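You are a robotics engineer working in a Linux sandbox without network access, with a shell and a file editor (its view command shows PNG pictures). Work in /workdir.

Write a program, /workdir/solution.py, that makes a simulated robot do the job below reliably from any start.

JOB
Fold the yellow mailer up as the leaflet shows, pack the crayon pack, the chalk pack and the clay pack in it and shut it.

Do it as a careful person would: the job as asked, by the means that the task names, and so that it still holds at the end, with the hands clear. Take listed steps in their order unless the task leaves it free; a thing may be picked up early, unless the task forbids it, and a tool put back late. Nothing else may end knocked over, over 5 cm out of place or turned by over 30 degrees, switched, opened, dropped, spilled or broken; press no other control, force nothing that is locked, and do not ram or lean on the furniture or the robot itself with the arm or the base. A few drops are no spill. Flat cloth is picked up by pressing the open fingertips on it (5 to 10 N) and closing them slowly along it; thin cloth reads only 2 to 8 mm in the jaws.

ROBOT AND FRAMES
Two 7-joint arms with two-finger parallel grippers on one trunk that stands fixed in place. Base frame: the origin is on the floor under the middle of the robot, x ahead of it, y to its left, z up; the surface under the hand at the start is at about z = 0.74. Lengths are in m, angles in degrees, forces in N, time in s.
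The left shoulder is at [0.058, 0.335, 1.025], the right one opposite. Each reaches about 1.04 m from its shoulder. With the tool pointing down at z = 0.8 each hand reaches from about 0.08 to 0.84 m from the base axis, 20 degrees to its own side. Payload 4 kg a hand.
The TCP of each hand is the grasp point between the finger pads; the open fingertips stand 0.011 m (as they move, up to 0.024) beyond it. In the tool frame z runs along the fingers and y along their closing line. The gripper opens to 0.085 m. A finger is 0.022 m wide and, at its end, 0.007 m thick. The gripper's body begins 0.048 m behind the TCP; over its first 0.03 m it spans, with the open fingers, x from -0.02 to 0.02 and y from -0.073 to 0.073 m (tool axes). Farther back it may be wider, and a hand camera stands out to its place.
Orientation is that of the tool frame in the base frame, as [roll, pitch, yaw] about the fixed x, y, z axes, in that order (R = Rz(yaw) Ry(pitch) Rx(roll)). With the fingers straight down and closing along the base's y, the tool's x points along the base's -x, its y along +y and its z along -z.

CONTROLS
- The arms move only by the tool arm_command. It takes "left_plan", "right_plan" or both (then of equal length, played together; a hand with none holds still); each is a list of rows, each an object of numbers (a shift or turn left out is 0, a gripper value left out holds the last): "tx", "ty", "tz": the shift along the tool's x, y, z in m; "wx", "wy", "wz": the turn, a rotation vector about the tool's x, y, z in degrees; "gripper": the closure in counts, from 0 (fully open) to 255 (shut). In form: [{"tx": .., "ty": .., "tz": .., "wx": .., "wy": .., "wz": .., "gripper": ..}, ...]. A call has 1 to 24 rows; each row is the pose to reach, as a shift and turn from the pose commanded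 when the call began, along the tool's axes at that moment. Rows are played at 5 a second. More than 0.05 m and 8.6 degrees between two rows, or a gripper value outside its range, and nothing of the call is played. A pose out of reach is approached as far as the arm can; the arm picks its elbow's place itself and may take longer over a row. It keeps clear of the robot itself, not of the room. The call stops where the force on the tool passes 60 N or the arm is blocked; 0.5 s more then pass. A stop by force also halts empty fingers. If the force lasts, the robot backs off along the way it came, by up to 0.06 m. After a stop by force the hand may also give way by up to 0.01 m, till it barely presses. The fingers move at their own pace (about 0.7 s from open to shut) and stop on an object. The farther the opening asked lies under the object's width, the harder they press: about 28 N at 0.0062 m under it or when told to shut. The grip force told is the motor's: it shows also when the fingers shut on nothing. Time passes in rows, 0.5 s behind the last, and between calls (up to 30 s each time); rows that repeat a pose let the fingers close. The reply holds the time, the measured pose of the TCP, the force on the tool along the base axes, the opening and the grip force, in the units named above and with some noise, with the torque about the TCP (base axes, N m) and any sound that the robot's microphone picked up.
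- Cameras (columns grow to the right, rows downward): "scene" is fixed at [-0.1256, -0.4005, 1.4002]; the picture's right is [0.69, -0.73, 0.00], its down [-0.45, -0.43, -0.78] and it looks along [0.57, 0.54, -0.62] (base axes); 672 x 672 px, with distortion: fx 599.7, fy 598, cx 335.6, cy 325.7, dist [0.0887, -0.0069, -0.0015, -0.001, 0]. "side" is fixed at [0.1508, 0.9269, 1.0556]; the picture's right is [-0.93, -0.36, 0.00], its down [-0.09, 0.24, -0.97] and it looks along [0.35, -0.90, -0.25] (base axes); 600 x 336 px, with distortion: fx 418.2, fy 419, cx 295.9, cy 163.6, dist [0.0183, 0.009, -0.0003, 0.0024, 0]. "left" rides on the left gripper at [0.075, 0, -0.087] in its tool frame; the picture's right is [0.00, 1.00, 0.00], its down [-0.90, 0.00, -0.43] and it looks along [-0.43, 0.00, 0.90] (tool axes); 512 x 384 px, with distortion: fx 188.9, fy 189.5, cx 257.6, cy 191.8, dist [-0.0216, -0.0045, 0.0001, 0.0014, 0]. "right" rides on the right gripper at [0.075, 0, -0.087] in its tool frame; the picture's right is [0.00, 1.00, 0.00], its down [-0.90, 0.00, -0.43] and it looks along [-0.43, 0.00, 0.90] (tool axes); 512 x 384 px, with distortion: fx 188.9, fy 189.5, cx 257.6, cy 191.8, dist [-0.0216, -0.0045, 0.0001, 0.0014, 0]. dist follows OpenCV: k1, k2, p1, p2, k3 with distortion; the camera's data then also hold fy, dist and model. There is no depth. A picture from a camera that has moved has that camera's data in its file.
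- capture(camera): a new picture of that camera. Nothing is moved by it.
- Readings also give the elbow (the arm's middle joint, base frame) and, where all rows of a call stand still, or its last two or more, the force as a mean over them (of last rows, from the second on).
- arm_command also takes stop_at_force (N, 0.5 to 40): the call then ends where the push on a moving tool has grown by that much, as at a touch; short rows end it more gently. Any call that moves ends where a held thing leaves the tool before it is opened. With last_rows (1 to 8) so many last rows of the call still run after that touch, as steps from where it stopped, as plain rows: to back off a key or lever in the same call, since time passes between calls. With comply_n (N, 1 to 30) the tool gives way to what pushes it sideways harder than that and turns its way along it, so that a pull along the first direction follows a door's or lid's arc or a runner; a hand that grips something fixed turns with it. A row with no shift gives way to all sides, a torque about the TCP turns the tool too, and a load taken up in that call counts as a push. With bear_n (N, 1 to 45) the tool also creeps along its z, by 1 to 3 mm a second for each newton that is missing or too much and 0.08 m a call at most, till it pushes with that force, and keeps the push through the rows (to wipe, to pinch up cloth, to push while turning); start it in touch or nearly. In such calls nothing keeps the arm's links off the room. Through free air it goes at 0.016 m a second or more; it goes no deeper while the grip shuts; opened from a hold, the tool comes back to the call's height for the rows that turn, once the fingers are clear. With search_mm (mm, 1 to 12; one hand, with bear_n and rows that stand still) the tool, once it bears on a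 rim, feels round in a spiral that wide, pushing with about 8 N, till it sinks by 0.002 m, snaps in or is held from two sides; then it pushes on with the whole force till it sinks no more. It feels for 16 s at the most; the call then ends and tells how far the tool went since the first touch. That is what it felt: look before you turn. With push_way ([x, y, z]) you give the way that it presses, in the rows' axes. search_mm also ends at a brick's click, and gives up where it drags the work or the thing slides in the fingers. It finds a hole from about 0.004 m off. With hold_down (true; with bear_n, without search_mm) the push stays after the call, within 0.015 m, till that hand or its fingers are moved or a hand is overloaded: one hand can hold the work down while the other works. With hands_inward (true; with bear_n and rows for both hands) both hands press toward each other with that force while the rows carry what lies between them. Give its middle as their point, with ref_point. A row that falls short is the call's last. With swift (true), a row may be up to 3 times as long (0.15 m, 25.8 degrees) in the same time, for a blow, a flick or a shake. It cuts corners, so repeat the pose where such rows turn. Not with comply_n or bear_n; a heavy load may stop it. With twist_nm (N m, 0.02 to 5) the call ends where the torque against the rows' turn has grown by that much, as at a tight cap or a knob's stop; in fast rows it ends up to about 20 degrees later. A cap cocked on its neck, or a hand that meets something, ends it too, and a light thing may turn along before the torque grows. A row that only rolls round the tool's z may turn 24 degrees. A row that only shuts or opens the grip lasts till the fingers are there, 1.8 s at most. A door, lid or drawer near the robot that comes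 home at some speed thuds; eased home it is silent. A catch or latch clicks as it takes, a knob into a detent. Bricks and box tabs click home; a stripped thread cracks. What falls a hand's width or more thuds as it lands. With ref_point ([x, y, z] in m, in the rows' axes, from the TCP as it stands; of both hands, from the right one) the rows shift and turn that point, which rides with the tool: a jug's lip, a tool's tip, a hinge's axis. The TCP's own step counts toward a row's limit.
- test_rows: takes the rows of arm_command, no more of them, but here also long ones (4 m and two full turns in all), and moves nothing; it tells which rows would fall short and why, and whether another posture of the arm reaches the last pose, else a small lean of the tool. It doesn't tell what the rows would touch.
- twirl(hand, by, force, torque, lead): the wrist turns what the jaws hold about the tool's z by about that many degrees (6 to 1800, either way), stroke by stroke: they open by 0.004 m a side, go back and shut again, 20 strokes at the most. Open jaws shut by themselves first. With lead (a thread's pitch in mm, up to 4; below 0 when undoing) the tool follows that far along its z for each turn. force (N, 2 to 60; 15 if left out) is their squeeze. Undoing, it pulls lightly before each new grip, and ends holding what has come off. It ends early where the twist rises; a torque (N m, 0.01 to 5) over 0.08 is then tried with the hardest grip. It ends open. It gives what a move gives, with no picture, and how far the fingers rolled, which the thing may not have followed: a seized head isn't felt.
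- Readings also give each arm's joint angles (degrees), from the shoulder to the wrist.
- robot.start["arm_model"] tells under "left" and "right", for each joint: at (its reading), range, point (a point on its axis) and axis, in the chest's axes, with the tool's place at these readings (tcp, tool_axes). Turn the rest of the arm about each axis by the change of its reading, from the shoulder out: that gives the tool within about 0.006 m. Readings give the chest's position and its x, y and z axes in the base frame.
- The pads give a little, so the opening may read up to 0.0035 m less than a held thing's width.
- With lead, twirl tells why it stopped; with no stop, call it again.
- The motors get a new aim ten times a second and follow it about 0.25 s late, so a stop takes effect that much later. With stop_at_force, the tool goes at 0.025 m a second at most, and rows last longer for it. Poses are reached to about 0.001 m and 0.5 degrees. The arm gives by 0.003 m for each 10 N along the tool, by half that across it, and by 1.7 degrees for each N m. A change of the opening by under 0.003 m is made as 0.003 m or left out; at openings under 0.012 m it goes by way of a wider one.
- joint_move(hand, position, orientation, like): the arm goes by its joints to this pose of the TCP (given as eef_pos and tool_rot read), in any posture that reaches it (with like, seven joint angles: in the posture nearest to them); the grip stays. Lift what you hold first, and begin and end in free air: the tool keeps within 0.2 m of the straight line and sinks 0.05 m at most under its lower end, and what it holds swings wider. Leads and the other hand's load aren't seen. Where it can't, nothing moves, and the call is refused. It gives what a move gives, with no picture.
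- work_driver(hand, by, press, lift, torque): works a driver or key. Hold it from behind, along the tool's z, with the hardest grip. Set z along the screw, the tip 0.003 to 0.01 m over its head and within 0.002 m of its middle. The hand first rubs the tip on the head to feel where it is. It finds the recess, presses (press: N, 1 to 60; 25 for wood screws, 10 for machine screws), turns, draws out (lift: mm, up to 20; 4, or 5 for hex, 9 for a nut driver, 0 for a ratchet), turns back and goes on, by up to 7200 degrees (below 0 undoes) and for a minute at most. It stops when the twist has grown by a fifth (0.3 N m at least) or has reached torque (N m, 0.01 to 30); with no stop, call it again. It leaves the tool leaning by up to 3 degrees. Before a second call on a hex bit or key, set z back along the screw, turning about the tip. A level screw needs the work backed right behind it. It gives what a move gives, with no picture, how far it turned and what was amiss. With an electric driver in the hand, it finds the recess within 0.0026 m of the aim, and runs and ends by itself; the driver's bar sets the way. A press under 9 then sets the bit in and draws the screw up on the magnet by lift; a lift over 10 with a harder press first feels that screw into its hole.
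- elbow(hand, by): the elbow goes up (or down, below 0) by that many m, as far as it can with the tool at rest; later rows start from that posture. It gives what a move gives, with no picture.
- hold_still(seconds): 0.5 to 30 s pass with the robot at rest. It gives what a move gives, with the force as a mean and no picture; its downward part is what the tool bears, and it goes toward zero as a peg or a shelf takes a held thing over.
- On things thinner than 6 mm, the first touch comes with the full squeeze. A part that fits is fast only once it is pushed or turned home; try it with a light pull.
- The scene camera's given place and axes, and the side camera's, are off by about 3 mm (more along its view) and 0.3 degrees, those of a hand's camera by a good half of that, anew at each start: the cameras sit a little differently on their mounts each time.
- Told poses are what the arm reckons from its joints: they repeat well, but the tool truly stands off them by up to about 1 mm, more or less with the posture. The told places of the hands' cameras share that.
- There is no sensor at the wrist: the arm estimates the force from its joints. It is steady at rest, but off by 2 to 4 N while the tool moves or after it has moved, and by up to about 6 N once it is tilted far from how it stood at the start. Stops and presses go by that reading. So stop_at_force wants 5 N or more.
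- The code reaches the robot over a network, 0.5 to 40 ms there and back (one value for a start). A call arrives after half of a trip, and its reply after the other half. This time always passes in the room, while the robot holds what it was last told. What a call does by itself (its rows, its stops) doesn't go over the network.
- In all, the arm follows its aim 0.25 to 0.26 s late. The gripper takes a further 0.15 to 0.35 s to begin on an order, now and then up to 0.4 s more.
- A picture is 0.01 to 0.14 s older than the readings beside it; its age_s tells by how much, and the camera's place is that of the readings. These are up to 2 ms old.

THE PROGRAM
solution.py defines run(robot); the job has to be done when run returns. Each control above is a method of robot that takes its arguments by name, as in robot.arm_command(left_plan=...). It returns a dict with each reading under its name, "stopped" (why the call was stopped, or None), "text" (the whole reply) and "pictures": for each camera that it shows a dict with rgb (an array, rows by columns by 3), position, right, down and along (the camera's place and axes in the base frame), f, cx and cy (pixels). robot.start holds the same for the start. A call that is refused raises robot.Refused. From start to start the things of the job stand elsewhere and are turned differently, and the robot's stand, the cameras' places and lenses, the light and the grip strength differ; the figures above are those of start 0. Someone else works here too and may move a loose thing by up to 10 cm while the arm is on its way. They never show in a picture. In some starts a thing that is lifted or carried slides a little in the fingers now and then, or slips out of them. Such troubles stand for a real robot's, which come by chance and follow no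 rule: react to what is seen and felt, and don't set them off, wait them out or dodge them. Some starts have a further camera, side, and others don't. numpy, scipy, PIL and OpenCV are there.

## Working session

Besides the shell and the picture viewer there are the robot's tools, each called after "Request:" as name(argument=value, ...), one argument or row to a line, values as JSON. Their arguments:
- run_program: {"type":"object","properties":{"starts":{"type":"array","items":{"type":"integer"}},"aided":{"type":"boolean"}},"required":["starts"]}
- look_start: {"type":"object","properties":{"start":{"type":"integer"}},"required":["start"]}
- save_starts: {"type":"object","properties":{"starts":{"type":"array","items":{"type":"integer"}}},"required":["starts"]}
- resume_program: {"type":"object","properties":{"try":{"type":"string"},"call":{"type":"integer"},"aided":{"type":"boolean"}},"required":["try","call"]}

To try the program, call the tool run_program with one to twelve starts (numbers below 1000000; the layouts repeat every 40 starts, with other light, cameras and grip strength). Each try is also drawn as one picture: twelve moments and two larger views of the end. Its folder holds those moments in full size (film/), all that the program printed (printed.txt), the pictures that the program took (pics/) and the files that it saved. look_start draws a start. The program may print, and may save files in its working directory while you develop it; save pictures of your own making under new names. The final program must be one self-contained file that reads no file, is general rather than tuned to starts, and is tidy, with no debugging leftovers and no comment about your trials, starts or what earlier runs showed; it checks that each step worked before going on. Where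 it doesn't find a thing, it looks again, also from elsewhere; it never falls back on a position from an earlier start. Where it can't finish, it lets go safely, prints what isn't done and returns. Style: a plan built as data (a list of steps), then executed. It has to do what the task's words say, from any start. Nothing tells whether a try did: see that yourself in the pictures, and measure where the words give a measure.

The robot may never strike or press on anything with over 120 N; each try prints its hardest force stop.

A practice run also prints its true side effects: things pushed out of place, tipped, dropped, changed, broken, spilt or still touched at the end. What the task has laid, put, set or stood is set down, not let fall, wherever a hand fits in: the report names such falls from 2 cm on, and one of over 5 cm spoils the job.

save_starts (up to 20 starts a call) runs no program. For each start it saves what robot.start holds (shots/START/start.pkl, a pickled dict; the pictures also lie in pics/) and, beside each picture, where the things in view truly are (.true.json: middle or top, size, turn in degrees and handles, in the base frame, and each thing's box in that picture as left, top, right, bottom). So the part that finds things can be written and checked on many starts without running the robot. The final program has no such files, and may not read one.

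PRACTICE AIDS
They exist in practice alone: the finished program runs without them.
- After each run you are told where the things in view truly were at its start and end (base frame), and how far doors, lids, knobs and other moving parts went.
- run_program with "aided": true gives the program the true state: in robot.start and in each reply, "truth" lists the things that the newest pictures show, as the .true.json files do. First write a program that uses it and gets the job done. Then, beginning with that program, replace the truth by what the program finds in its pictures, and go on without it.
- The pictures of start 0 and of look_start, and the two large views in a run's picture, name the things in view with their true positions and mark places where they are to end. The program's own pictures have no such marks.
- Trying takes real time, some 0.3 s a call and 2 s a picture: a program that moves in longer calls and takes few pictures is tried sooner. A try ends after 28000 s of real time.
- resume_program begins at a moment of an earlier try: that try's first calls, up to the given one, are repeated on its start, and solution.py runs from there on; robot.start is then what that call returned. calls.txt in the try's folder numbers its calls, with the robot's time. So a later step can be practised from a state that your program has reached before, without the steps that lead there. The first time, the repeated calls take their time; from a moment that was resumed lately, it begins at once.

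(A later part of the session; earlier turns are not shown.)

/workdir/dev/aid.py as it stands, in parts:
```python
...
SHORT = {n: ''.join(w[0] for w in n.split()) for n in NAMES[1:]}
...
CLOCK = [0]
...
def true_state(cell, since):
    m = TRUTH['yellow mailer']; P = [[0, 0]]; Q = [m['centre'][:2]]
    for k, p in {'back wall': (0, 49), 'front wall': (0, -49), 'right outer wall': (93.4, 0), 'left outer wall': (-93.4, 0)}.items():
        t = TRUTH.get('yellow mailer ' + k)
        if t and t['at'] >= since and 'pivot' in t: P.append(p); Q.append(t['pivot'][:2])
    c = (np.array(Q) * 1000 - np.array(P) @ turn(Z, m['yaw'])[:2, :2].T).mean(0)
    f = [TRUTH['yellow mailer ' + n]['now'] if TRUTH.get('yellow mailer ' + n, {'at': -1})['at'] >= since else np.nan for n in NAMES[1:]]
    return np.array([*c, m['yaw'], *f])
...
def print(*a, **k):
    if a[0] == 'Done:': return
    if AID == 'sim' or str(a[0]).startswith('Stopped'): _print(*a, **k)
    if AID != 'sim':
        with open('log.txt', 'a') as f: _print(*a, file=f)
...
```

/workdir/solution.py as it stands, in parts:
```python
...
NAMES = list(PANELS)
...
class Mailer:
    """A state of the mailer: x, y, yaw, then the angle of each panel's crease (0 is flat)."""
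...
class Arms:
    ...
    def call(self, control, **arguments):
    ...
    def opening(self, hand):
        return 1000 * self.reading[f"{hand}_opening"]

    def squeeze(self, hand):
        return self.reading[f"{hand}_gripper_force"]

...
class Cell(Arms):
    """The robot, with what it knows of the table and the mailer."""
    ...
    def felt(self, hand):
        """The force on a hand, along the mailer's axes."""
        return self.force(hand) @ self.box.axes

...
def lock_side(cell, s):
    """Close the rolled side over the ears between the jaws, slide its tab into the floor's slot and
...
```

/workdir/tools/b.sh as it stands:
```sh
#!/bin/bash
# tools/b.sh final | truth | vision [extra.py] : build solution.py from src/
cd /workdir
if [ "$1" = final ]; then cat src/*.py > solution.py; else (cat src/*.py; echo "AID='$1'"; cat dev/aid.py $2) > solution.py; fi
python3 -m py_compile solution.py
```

```bash
cd /workdir && cat src/40_arms.py
```

```text
# ---------------------------------------------------------------- the arms

FULL_OPENING = 85.2
ROWS_A_CALL = 20
# Elbows up and out: the posture from which all paths can be reached, as a place and the joints' angles there.
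POSTURES = {"left": ((480, 300), [-24, 30, -58, 85, 25, 80, 147]),
            "right": ((480, -200), [-16, 28, -50, 80, 21, 82, 146])}


class Arms:
    """Moves the hands through poses in the base frame, and keeps what they were last told and what they read."""

    def __init__(self, robot):
        self.robot, self.reading, self.clicks, self.carrying = robot, dict(robot.start), 0, False
        self.last_moved = None
        self.aim = {hand: self.measured(hand) for hand in HANDS}

    def call(self, control, **arguments):
        try:
            reply = getattr(self.robot, control)(**arguments)
        except self.robot.Refused as refusal:
            raise Trouble(f"{control} was refused: {refusal}") from None
        self.reading.update(reply)
        self.clicks += "click" in reply["text"]
        return reply

    def measured(self, hand):
        axes = Rotation.from_euler("xyz", self.reading[f"{hand}_tool_rot"], degrees=True).as_matrix()
        return Pose(1000 * np.array(self.reading[f"{hand}_eef_pos"], float), axes, self.opening(hand))

    def opening(self, hand):
        return 1000 * self.reading[f"{hand}_opening"]

    def squeeze(self, hand):
        return self.reading[f"{hand}_gripper_force"]

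    def fingertips(self, hand):
        pose = self.measured(hand)
        return pose.place + finger_length(0) * pose.axes[:, 2]

    def force(self, hand):
        return np.array(self.reading[f"{hand}_ft_force"], float)

    def adopt_poses(self):
        """After a stop the robot aims at where its hands are."""
        self.aim = {hand: self.measured(hand)._replace(opening=aim.opening) for hand, aim in self.aim.items()}

    def take_posture(self, hand, height):
        """Go into the posture by the joints; where the robot finds no way to a place, try one nearer the trunk."""
        (x, y), joints = POSTURES[hand]
        for nearer in (0, 45, 90, 130):
            with suppress(Trouble):
                self.call("joint_move", hand=hand, position=[(x - nearer) / 1000, y / 1000, height / 1000],
                          orientation=[180, 0, 180], like=joints)
                self.adopt_poses()
                return
        raise Trouble(f"the {hand} arm finds no way into its posture")

    def wrist_flipped(self, hand):
        return self.reading[f"{hand}_joint angles"][5] < 0

    def move(self, hand, *way, step=40, **options):
        self.last_moved = hand
        self.move_both({hand: way}, step, **options)

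    def move_freely(self, hand, *way, step, most):
        """A move in which the hand should meet less than a force."""
        self.move(hand, *way, step=step, stop_at_force=most)
        if np.linalg.norm(self.aim[hand].place - way[-1].place) > 3:
            raise Trouble(f"something is in the way of the {hand} hand")

    def move_both(self, ways, step=40, **options):
        """Lead each hand through its way in rows of at most step. The hands pass their poses together."""
        paths = {hand: [self.aim[hand]] for hand in ways}
        for k in range(max(map(len, ways.values()))):
            legs = {hand: (paths[hand][-1], way[min(k, len(way) - 1)]) for hand, way in ways.items()}
            turns = {hand: Rotation.from_matrix(a.axes.T @ b.axes).as_rotvec() for hand, (a, b) in legs.items()}
            length = max(max(np.linalg.norm(b.place - a.place) / step, np.degrees(np.linalg.norm(turns[hand])) / 8)
                         for hand, (a, b) in legs.items())
            for share in np.linspace(0, 1, max(1, int(np.ceil(length - 1e-6))) + 1)[1:]:
                for hand, (a, b) in legs.items():
                    axes = a.axes @ Rotation.from_rotvec(share * turns[hand]).as_matrix()
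                    paths[hand].append(Pose(a.place + share * (b.place - a.place), axes, b.opening))
        self.play({hand: path[1:] for hand, path in paths.items()}, options)

    def row(self, hand, pose):
        aim = self.aim[hand]
        shift = (pose.place - aim.place) @ aim.axes / 1000
        twist = Rotation.from_matrix(aim.axes.T @ pose.axes).as_rotvec(degrees=True)
        closure = np.clip(255 * (1 - pose.opening / FULL_OPENING), 0, 255)
        return dict(zip(("tx", "ty", "tz", "wx", "wy", "wz", "gripper"), map(float, (*shift, *twist, closure))))

    def play(self, paths, options):
        while any(paths.values()):
            parts = {hand: path[:ROWS_A_CALL] for hand, path in paths.items()}
            plans = {f"{hand}_plan": [self.row(hand, pose) for pose in part] for hand, part in parts.items()}
            reply = self.call("arm_command", **plans, **options)
            stopped, aims = reply["stopped"], dict(self.aim)
            if stopped:
                self.adopt_poses()
                if "stop_at_force" in options and "held thing" not in stopped:
                    return
                if self.carrying or "held thing" not in stopped:
                    raise Trouble(stopped)
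                # Card that slides out from between the jaws stops a call, too; both hands go on.
                done = int(stopped.split("row ")[1].split()[0]) - 1
                left = len(max(paths.values(), key=len)) - done
                paths = {hand: paths[hand][done:] if hand in paths else [aims[hand]] * left for hand in HANDS}
                continue
            for hand, part in parts.items():
                self.aim[hand] = part[-1]
                short = np.linalg.norm(self.measured(hand).place - part[-1].place)
                if short > (3 if "out of reach" in reply["text"] else 15) + 0.8 * np.linalg.norm(self.force(hand)):
                    self.adopt_poses()
                    raise Trouble(f"the {hand} hand can't reach its place")
            paths = {hand: path[ROWS_A_CALL:] for hand, path in paths.items()}
```

```bash
cd /workdir && cat dev/aid.py; cat src/32_track.py; sed -n 1,140p src/60_flat.py
```

```text
# ================= PRACTICE ADD-ON (never in the final file) =================
import pickle, time, traceback, zlib, base64
np.set_printoptions(precision=1, suppress=True, linewidth=200)
AID = globals().get('AID', 'truth')   # 'truth': control by truth, 'vision': only log, 'sim': surrogate
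TRUTH, LOG, TRACE, NOW = {}, [], [], dict(step='start')
SHORT = {n: ''.join(w[0] for w in n.split()) for n in NAMES[1:]}
SHORT.update({'lid': 'lid', 'tuck flap': 'tuck'})
_call, _look, _capture, _carry, _init = Arms.call, Cell.look, Cell.capture, carry_out, Arms.__init__
CLOCK = [0]
def absorb(rep):
    CLOCK[0] += 1
    tr = rep.get('truth')
    if tr:
        for t in (tr['things'] if isinstance(tr, dict) else tr): TRUTH[t['name']] = dict(t, at=CLOCK[0], n=len(LOG))
def init(self, robot): _init(self, robot); self.calls = globals().get('FIRST_CALL', 0); absorb(robot.start)
def call(self, control, **a):
    r = _call(self, control, **a); absorb(r); self.calls += 1
    if r.get('stopped') or 'click' in r.get('text', '') or 'thud' in r.get('text', '') or 'out of reach' in r.get('text', ''):
        print(f"   [{self.calls}]", ' | '.join(l[:150] for l in r.get('text', '').split('\n') if any(k in l for k in ('stopped', 'heard', 'out of reach'))))
    if control != 'capture':
        TRACE.append(dict(n=self.calls, step=NOW['step'], who=[f.name for f in traceback.extract_stack()[-7:-1]], time=r.get('time'), text=r.get('text'), box=getattr(self, 'mailer', None) and self.mailer.state, hands=[h for h in HANDS if h + '_plan' in a], rows={h: a[h + '_plan'][-1] for h in HANDS if h + '_plan' in a},
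            aim={h: tuple(self.aim[h]) for h in HANDS}, pose={h: tuple(self.measured(h)) for h in HANDS}, force={h: self.force(h) for h in HANDS}, q={h: self.reading[h + '_joint angles'] for h in HANDS}, elbow={h: self.reading[h + '_elbow'] for h in HANDS}, grip={h: self.reading[h + '_gripper_force'] for h in HANDS} if AID != 'sim' else 0)) if AID != 'sim' else 0
    if control == 'arm_command':
        for h in HANDS: NOW['peak'] = max(NOW.get('peak', 0), np.linalg.norm(self.force(h)))
    return r
def true_state(cell, since):
    m = TRUTH['yellow mailer']; P = [[0, 0]]; Q = [m['centre'][:2]]
    for k, p in {'back wall': (0, 49), 'front wall': (0, -49), 'right outer wall': (93.4, 0), 'left outer wall': (-93.4, 0)}.items():
        t = TRUTH.get('yellow mailer ' + k)
        if t and t['at'] >= since and 'pivot' in t: P.append(p); Q.append(t['pivot'][:2])
    c = (np.array(Q) * 1000 - np.array(P) @ turn(Z, m['yaw'])[:2, :2].T).mean(0)
    f = [TRUTH['yellow mailer ' + n]['now'] if TRUTH.get('yellow mailer ' + n, {'at': -1})['at'] >= since else np.nan for n in NAMES[1:]]
    return np.array([*c, m['yaw'], *f])
def capture(self, hand):
    p = _capture(self, hand)
    LOG.append(dict(kind='pic', step=NOW['step'], hand=hand, data={**p.data, 'rgb': cv2.imencode('.png', np.asarray(p.data['rgb']))[1]}, mount=p.mount, tcp=tuple(self.measured(hand)), packs={k: TRUTH.get(k) for k in PACK_COLOURS}))
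    return p
def look(self, likely):
    before = self.mailer; t0 = CLOCK[0]; prior = before.changed(likely); q = 1; cpu = time.time()
    if AID == 'sim': self.mailer = prior; self.park(); seen = None
    elif AID == 'truth':
        self.mailer = prior; self.contents = None; self.park(); t0 = CLOCK[0]; self.pictures = [self.capture(h) for h in HANDS]; self.call('capture', camera='scene'); seen, q = track(prior, self.pictures, likely)
    else: _look(self, likely); seen = self.mailer; q = NOW['q']
    true = true_state(self, t0) if 'yellow mailer' in TRUTH else None
    LOG.append(dict(kind='look', step=NOW['step'], before=before.state, likely=dict(likely), true=true, seen=seen and seen.state, calls=self.calls))
    if AID != 'vision':
        s = np.where(np.isfinite(true), true, (seen or prior).state)
        if seen and q > 0.7 and np.abs(seen.state[:3] - true[:3]).max() < 2.5: s[:3] = seen.state[:3]
        self.mailer = Mailer(s)
    s = self.mailer.state; ref = s if true is None else np.where(np.isfinite(true), true, s)
    print(f"[{self.calls} {self.reading['time']:.0f}s F{NOW.pop('peak', 0):.0f}] {NOW['step']}:", ref[:3], ' '.join(f"{SHORT[n]}={a:.0f}" for n, a, b in zip(NAMES[1:], ref[3:], before.state[3:]) if abs(a - b) > 2.5),
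          *([f"| q{q:.2f}", (seen.state - true)[:3], ' '.join(f"{SHORT[n]}{d:+.0f}" for n, d in zip(NAMES[1:], (seen.state - true)[3:]) if abs(d) > 4)] if seen and true is not None else []), flush=True)
    if 'e pack' in NOW['step'][6:] or 'k pack' in NOW['step'] or 'n pack' in NOW['step'] or 'y pack' in NOW['step']: print('    packs', *[np.r_[self.box.to_local(1000 * np.array(t['centre'])), wrap(t['yaw'] - self.box.yaw - 90, 180), t['tilt']].round() for t in map(TRUTH.get, PACK_COLOURS) if t])
    if AID != 'sim': pickle.dump((LOG, self.table and vars(self.table)), open('log.pkl', 'wb')); dump()
def dump(): pickle.dump(TRACE, open('trace.pkl', 'wb'))
def carry_out(cell, step):
    NOW['step'] = step.name
    try: _carry(cell, step)
    except Trouble: raise
    except Exception: print('Stopped BUG', traceback.format_exc()[-900:]); raise
    finally: AID != 'sim' and dump()
Arms.call, Cell.look, Cell.capture, Arms.__init__ = call, look, capture, init
_print = print
def print(*a, **k):
    if a[0] == 'Done:': return
    if AID == 'sim' or str(a[0]).startswith('Stopped'): _print(*a, **k)
    if AID != 'sim':
        with open('log.txt', 'a') as f: _print(*a, file=f)
def resume(robot, first, last=None):
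    """Go on from a moment of an earlier try, with the step whose name begins with first."""
    cell = Cell(robot); names = [s.name for s in PLAN]; i = next(k for k, n in enumerate(names) if n.startswith(first)); j = next(k for k, n in enumerate(names) if n.startswith(last)) + 1 if last else None
    f = {}
    for s in PLAN[:i]: f.update(s.likely); cell.berth = s.arguments[0] if s.act is drag else cell.berth
    if 'SAVED' not in globals(): m = TRUTH['yellow mailer']; cell.mailer = Mailer([1000 * m['centre'][0], 1000 * m['centre'][1], m['yaw']] + [0] * 16).changed(f)
    cell.table = TableMap.__new__(TableMap); cell.table.edge = globals().get('EDGE', 230); cell.table.distance = np.full((290, 380), 99, np.float32); cell.table.distance[:, :int((globals().get('TRAY', -60) + 450) / 3)] = -9
    if 'SAVED' in globals():
        state, mounts, cell.table.edge, distance = pickle.loads(zlib.decompress(base64.b64decode(SAVED)))
        cell.mailer, cell.table.distance = Mailer(state), np.array(distance, np.float32); cell.mounts.update({h: np.array(m) for h, m in mounts.items()})
    try:
        cell.look({})
        for s in PLAN[i:j]: carry_out(cell, s)
    except Trouble as t: cell.let_go(); print('Stopped:', t)
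    return cell
if AID == 'sim':
    def survey(cell):
        m = TRUTH['yellow mailer']; cell.mailer = Mailer([1000 * m['centre'][0], 1000 * m['centre'][1], m['yaw']] + [0] * 16)
    def find(self, name, pictures): t = TRUTH[name]; return [Pack(Frame(1000 * t['centre'][0], 1000 * t['centre'][1], t['yaw'] + 90), 5, 0)]
    Cell.find = find; Cell.capture = lambda s, h: None
_contents = contents
def contents(cell):
    new = cell.contents is None; r = _contents(cell)
    if new: print('    in box', {k[:3]: round(v) for k, v in r.items()})
    return r
_track = track
def track(*a): r = _track(*a); NOW['q'] = r[1]; return r
def scan_crease(mailer, pictures, name, angles):
    """The mailer with one crease at the angle that explains the pictures best: its panel covers yellow,
    and the panel's cut edges lie on dark lines."""
    cut = (EDGE_PANEL == NAMES.index(name)) & EDGE_CUT

    def merit(model):
        edge = model.place(EDGE_PANEL[cut], EDGE_POINT[cut])
        lines = sum(np.minimum(read(picture.near_line, picture.project(edge)) / 0.2, 1).sum() for picture in pictures)
        return overlap(model, pictures) + 5 * lines - 1.5 * min(abs(model.fold[name] - mailer.fold[name]), 30)

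    return max((mailer.changed({name: angle}) for angle in angles), key=merit)


def lid_by_print(mailer, pictures):
    """A lid that is nearly shut doesn't show in the outline. But only at its true angle does its print
    look the same in two pictures."""
    spots = np.array(list(product(range(-70, 71, 2), range(120, 192, 2), [-HALF_CARD])), float)

    def likeness(model):
        points = model.place(NAMES.index("lid"), spots)
        colours = [np.log(read(picture.rgb, picture.project(points))) for picture in pictures]
        return np.corrcoef([(colour - colour.mean(0)).ravel() for colour in colours])[0, 1]

    best = max((mailer.changed({"lid": angle}) for angle in range(40, 105)), key=likeness)
    return best if likeness(best) > 0.7 else mailer.changed({"lid": min(mailer.fold["lid"], 80)})


def held_fast(mailer, changed):
    """The creases that the locked sides hold fast, with their angles."""
    locked = [side for side in HANDS if mailer.fold[f"{side} outer wall"] > 80 and f"{side} outer wall" not in changed]
    parts = {"outer wall": 89.5, "wall top": 94, "inner wall": 85.5, "front ear": 89.5, "back ear": 89.5}
    walls = {"front wall": 90, "back wall": 90} if len(locked) == 2 else {}
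    return {**{f"{side} {part}": angle for side in locked for part, angle in parts.items()}, **walls}


def track(mailer, pictures, likely):
    """Follow the mailer from its last state to the one in the pictures. The creases in likely have gone
    to about the angles given there, or else have stayed."""
    fast = held_fast(mailer, likely)
    still = [*fast, "tuck flap"]
    slack = vec(10, 10, 5, *[12 if name in likely else 0 if name in still else 3 for name in NAMES[1:]])
    results = []
    for (reach, swing), folds in product(((20, 6), (140, 42)), (likely, {}) if likely else ({},)):
        model = search_pose(mailer.changed({**folds, **fast}), pictures, reach, swing)
        for name in NAMES:
            if name in likely:
                model = scan_crease(model, pictures, name, range(0, 120, 3))
        results.append(fit(model, pictures, slack))
        if results[-1][1] > 0.75:
            break
    model, quality = max(results, key=lambda result: result[1])
    return lid_by_print(model, pictures) if model.fold["lid"] > 55 else model, quality


# ---------------------------------------------------------------- finding and placing the blank

def survey(cell):
    """Find the flat blank, correct the cameras' mounts on it by looking from two sides, and map the table."""
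    slack = np.pad(vec(10, 10, 5), (0, len(NAMES) - 1))
    pictures = []
    for hand in HANDS:
        cell.take_posture(hand, 1030)
    for x, y in ((450, 180), (380, 180), (480, 330), (480, 0)):
        cell.hover(Frame(x, y, -90), 0, 270)
        pictures += [cell.capture(hand) for hand in HANDS]
        guess = search_pose(Mailer([x - 40, y, -90, *slack[3:]]), pictures[-2:], 280, 180)
        blank, quality = fit(guess, pictures[-2:], slack)
        if quality > 0.6:
            break
    else:
        raise Trouble("no flat yellow blank is to be seen")
    over = Frame(blank.frame.x, blank.frame.y, WORK_YAW)
    for spin in (0, 179):
        cell.hover(over, 80, 260, spin)
        pictures += [cell.capture(hand) for hand in HANDS]
    cell.hover(over, 80, 260)
    blank, quality = fit(blank, pictures, slack, mount_slack=2.0)
    if quality < 0.8:
        raise Trouble("the pictures of the blank don't agree")
    cell.mailer, cell.table = blank, TableMap(pictures)
    cell.mounts = {picture.hand: picture.mount for picture in pictures}


SIDE_ROOM = [(s * u, v, 0) for s in SIDE for u, v in ((222, -50), (222, 50), (266, -30), (266, 20), (140, 100))]
FLAT_ROOM = SIDE_ROOM + [(-65, 260, 0), (65, 260, 0), (-138, 185, 0), (138, 185, 0)]
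TUCK_ROOM = FLAT_ROOM + [(-30, 290, 0), (5, 290, 0)]
BOX_ROOM = [(s * 135, v, 0) for s in SIDE for v in (-60, 0, 60, 130)]
Berth = namedtuple("Berth", "room front low high")
# room: points that must be free; front: the least way from the floor's middle to the table's edge;
# low, high: the corners of the area in which both arms reach well.
FOR_CREASING = Berth(TUCK_ROOM, 90, (375, 190), (450, 240))
FOR_FRONT = Berth(FLAT_ROOM, 131, (395, 190), (520, 240))
FOR_BACK = Berth(TUCK_ROOM, 70, (380, 190), (450, 240))
FOR_SIDES = Berth(SIDE_ROOM, 70, (430, 195), (470, 240))
FOR_PACKING = Berth(BOX_ROOM, 70, (450, 110), (485, 150))


def berth_cost(cell, berth, places, yaw, spare):
    points = Frame(0, 0, yaw).to_base(berth.room)[:, :2] + places[:, None]
    lack = np.maximum(spare - cell.table.gap(points), 0).max(1)
    lack += np.maximum(cell.table.edge + berth.front + spare - places[:, 0], 0)
    outside = places - np.clip(places, np.add(berth.low, spare), np.subtract(berth.high, spare))
    return lack + 0.2 * np.linalg.norm(outside, axis=1)


def best_place(cell, berth):
    places = np.mgrid[300:600:2, 100:400:2].reshape(2, -1).T
    middle = np.add(berth.low, berth.high) / 2
    return places[(berth_cost(cell, berth, places, WORK_YAW, spare=8)
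                   + 0.01 * np.linalg.norm(places - middle, axis=1)).argmin()]


def lies_in(cell, berth, leeway=1):
    box = cell.box
    here, there = (berth_cost(cell, berth, np.array([place]), yaw, spare=0)[0]
                   for place, yaw in (((box.x, box.y), box.yaw), (best_place(cell, berth), WORK_YAW)))
    return here < there + 2 * leeway and abs(wrap(box.yaw - WORK_YAW)) < 2 + leeway


def drag(cell, berth):
    """Press on the card with both hands and slide it to its berth. The card lags behind the fingers,
    so they go a little farther."""
    if cell.fold["back wall"] < 45:
        grips = {"left": ((-60, 170), UPRIGHT), "right": ((125, 0), UPRIGHT)}
    elif cell.fold["left outer wall"] < 10 and cell.fold["right outer wall"] < 10:
        grips = {hand: ((s * 130, -12), lean(s * 18, -3)) for s, hand in SIDE.items()}
    else:
        return shift_box(cell, berth)

    def at(frame, z):
        return {hand: frame.low([*spot, z], axes) for hand, (spot, axes) in grips.items()}

    def lead_hands(*stations, step=40):
        cell.move_both({hand: [station[hand] for station in stations] for hand in HANDS}, step)

    start = cell.mailer.state[:3]
    way = np.append(best_place(cell, berth) - start[:2], wrap(WORK_YAW - start[2]))
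    shares = np.linspace(0, 1, int(max(np.linalg.norm(way[:2]) / 10, abs(way[2]) / 3.3)) + 3)
    frames = [Frame(*start + share * way * (1.15, 1.15, 1.2)) for share in shares]
    lead_hands(at(frames[0], 130), at(frames[0], 10))
    lead_hands(at(frames[0], -1.6), step=6)
    lead_hands(*[at(frame, -1.6) for frame in frames[1:]])
    lead_hands(at(frames[-1], 10), step=8)
    lead_hands(at(frames[-1], 130))
    cell.mailer = cell.mailer.moved(*start + way)


def shift_box(cell, berth):
    """Take the standing box by its front wall and slide it to its berth."""
    start, goal, wall = cell.box, Frame(*best_place(cell, berth), WORK_YAW), cell.fold["front wall"]
    axes = lean(0, min(wall, 90) - 90, -90)

    def at(frame, radius, opening):
        return frame.tip(vec(32, -49, HALF_CARD) + radius * raised(-V, min(wall, 90)), axes, opening)

    cell.move("left", start.tip([-260, -25, 290], UPRIGHT))
    cell.move("right", start.tip([110, -40, 270], axes, 26), at(start, 130, 26), at(start, 75, 26))
    cell.move("right", at(start, 42, 26), *[at(start, 42, 0)] * 6, step=12)
    cell.move("right", *[at(goal, 42, 0)] * 2, step=10)
    cell.mailer = cell.mailer.moved(goal.x, goal.y, goal.yaw)
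    cell.move("right", *[at(goal, 42, 26)] * 5, at(goal, 75, 26), step=12)
    cell.move("right", at(goal, 130, 26), goal.tip([110, -40, 270], axes))


# ---------------------------------------------------------------- creasing flat flaps

def lift_edge(cell, hand, hinge, out, length, spot, holder_axes, push, angle):
    """No finger fits under a flat flap. So one hand holds the card down at spot, while the other pushes
    on the flap's cut edge and takes it up by friction, till the crease keeps a bend."""
    box, holder, hinge = cell.box, "left" if hand == "right" else "right", vec(*hinge, 0)
    half = 11 if out[1] else 7

    def edge_at(point):
        return box.tip(point + half * out, UPRIGHT)

    def pressure(bend):
        return (cell.felt(hand) - unloaded) @ raised(out, bend)

    edge, above = hinge + length * out, box.low([*spot, 60], holder_axes)
    cell.move_both({hand: [edge_at(edge + 8 * out + 60 * Z)], holder: [above]})
    cell.move(hand, edge_at(edge + 8 * out + 10 * Z))
    release = cell.hold(holder, spot, holder_axes, min(46, 2 * push), 10)
    unloaded, held = cell.felt(hand), cell.aim[holder]
    braced = held._replace(place=held.place + box.axes @ give(holder_axes, 0.55 * push * out))
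    cell.move(hand, edge_at(edge + 8 * out - 1.5 * Z), edge_at(edge - 2 * Z), step=6)
    aim = edge + give(UPRIGHT, -push * out) - (3 + 6 * max(0, out[1])) * Z
    cell.move_both({hand: [edge_at(aim)], holder: [braced]}, step=4)
    for _ in range(3):
        if pressure(0) > push - 2:
            break
        aim -= give(UPRIGHT, min(6, push - pressure(0)) * out)
        cell.move(hand, edge_at(aim))
    bend, kept = 0, True
    for _ in range(12):
```

```bash
cd /workdir && cat > v/x6.py <<'E'
def run(robot):
    cell = Cell(robot)
    K = ('right outer wall', 'right wall top', 'right inner wall', 'front wall', 'back wall', 'right front ear', 'right back ear')
    def state():
        t0 = CLOCK[0] + 1; [cell.call('capture', camera=c) for c in ('scene', 'side', 'left', 'right')]; return true_state(cell, t0)
    t = np.nan_to_num(state()); cell.mailer = Mailer(t)
    def show(tag):
        t = state(); print(cell.calls, tag, (t[:3] - cell.mailer.state[:3]).round(), ' '.join(f"{SHORT[n]}={t[2 + NAMES.index(n)]:.0f}" for n in K), 'R', cell.felt('right').round(), round(cell.opening('right')), 'L', cell.felt('left').round(), round(cell.opening('left')), round(cell.squeeze('left')))
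    show('begin')
    mv = cell.move
    def move(hand, *way, **k):
        mv(hand, *way, **k); show(hand)
    cell.move = move
    try: TEST(cell)
    except Trouble as e: print('Trouble', e)
TEST = lambda cell: lock_side(cell, 1)
E
tools/b.sh vision v/x6.py
```

```text
(no output)
```

Request:
resume_program(
  try="081_start222",
  call=284,
  aided=true,
)

```text
start 222: the program ran to its end; ended at 458 s after 78 calls; force stops 0; side effects: kit box is still touched; kit box left front ear is still touched; kit box left back ear is still touched; kit box right inner is still touched; kit box left side is still touched; picture: runs/082_start222/film.png
truly, at the start (base frame, m): yellow mailer middle [0.34, 0.169, 0.741], turned -105.0 degrees; crayon pack middle [0.317, -0.165, 0.753], turned -71.0 degrees; yellow mailer inside top [0.344, 0.168, 0.743], turned -105.0 degrees; chalk pack middle [0.395, -0.144, 0.753], turned -80.0 degrees; clay pack middle [0.472, -0.123, 0.753], turned -72.0 degrees; art goods tray middle [0.395, -0.144, 0.747], turned -75.0 degrees; yellow mailer back wall middle [0.416, 0.148, 0.741], turned to -0.0 degrees (shut 90.0, open 0.0); yellow mailer lid middle [0.49, 0.128, 0.741], turned to -0.0 degrees (shut 90.0, open 0.0); green plug middle [0.477, -0.327, 0.746], turned -90.0 degrees; yellow mailer left back ear middle [0.444, 0.256, 0.741], turned to 0.0 degrees (shut 90.0, open 0.0); yellow mailer left lid wing middle [0.518, 0.228, 0.741], turned to 0.0 degrees (shut 90.0, open 0.0); yellow mailer right lid wing middle [0.462, 0.028, 0.741], turned to 0.0 degrees (shut 90.0, open 0.0); yellow mailer right back ear middle [0.385, 0.042, 0.741], turned to 0.0 degrees (shut 90.0, open 0.0); green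 plug middle [0.477, -0.353, 0.746], turned -90.0 degrees; green lead middle [0.591, -0.34, 0.743]; yellow mailer tuck flap middle [0.561, 0.108, 0.741], turned to -0.0 degrees (shut 90.0, open 0.0)
truly, at the end (base frame, m): yellow mailer middle [0.448, 0.223, 0.741], turned -95.0 degrees; crayon pack middle [0.317, -0.165, 0.753], turned -71.0 degrees; yellow mailer inside top [0.452, 0.223, 0.743], turned -95.0 degrees; chalk pack middle [0.395, -0.144, 0.753], turned -80.0 degrees; clay pack middle [0.472, -0.123, 0.753], turned -72.0 degrees; yellow mailer left front ear middle [0.429, 0.315, 0.769], turned to 91.1 degrees (shut 90.0, open 0.0); yellow mailer left back ear middle [0.483, 0.31, 0.769], turned to 91.2 degrees (shut 90.0, open 0.0); yellow mailer right front ear middle [0.413, 0.138, 0.769], turned to 94.5 degrees (shut 90.0, open 0.0); yellow mailer left outer wall middle [0.458, 0.346, 0.741], turned to 0.0 degrees (shut 90.0, open 0.0); yellow mailer right inner wall middle [0.438, 0.106, 0.772], turned to 10.9 degrees (shut 90.0, open 0.0); yellow mailer right back ear middle [0.468, 0.133, 0.769], turned to 94.3 degrees (shut 90.0, open 0.0); yellow mailer right outer wall middle [0.437, 0.102, 0.75], turned to 16.0 degrees (shut 90.0, open 0.0); yellow mailer left wall top middle [0.461, 0.379, 0.742], turned to 0.6 degrees (shut 90.0, open 0.0); yellow mailer right lid wing middle [0.487, 0.116, 0.848], turned to 0.7 degrees (shut 90.0, open 0.0); yellow mailer right wall top middle [0.435, 0.077, 0.76], turned to 130.8 degrees (shut 90.0, open 0.0); yellow mailer left lid wing middle [0.505, 0.322, 0.848], turned to 0.1 degrees (shut 90.0, open 0.0)
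truly, parts that move: yellow mailer back wall turns from 90 (shut) to 0 (open) degrees: -0 at the start, -0 to 144.6 on the way, 90.7 at the end; yellow mailer lid turns from 90 (shut) to 0 (open) degrees: -0 at the start, -0 to 14.2 on the way, 0 at the end; yellow mailer left back ear turns from 90 (shut) to 0 (open) degrees: 0 at the start, -14.9 to 172 on the way, 91.2 at the end; yellow mailer left lid wing turns from 90 (shut) to 0 (open) degrees: 0 at the start, 0 to 0.1 on the way, 0.1 at the end; yellow mailer right lid wing turns from 90 (shut) to 0 (open) degrees: 0 at the start, -1.5 to 2.5 on the way, 0.7 at the end; yellow mailer right back ear turns from 90 (shut) to 0 (open) degrees: 0 at the start, -15 to 172 on the way, 94.3 at the end; yellow mailer tuck flap turns from 90 (shut) to 0 (open) degrees: -0 at the start, -0 to 45.6 on the way, 20.3 at the end; yellow mailer left wall top turns from 90 (shut) to 0 (open) degrees: -0 at the start, -0 to 11.5 on the way, 0.6 at the end
```

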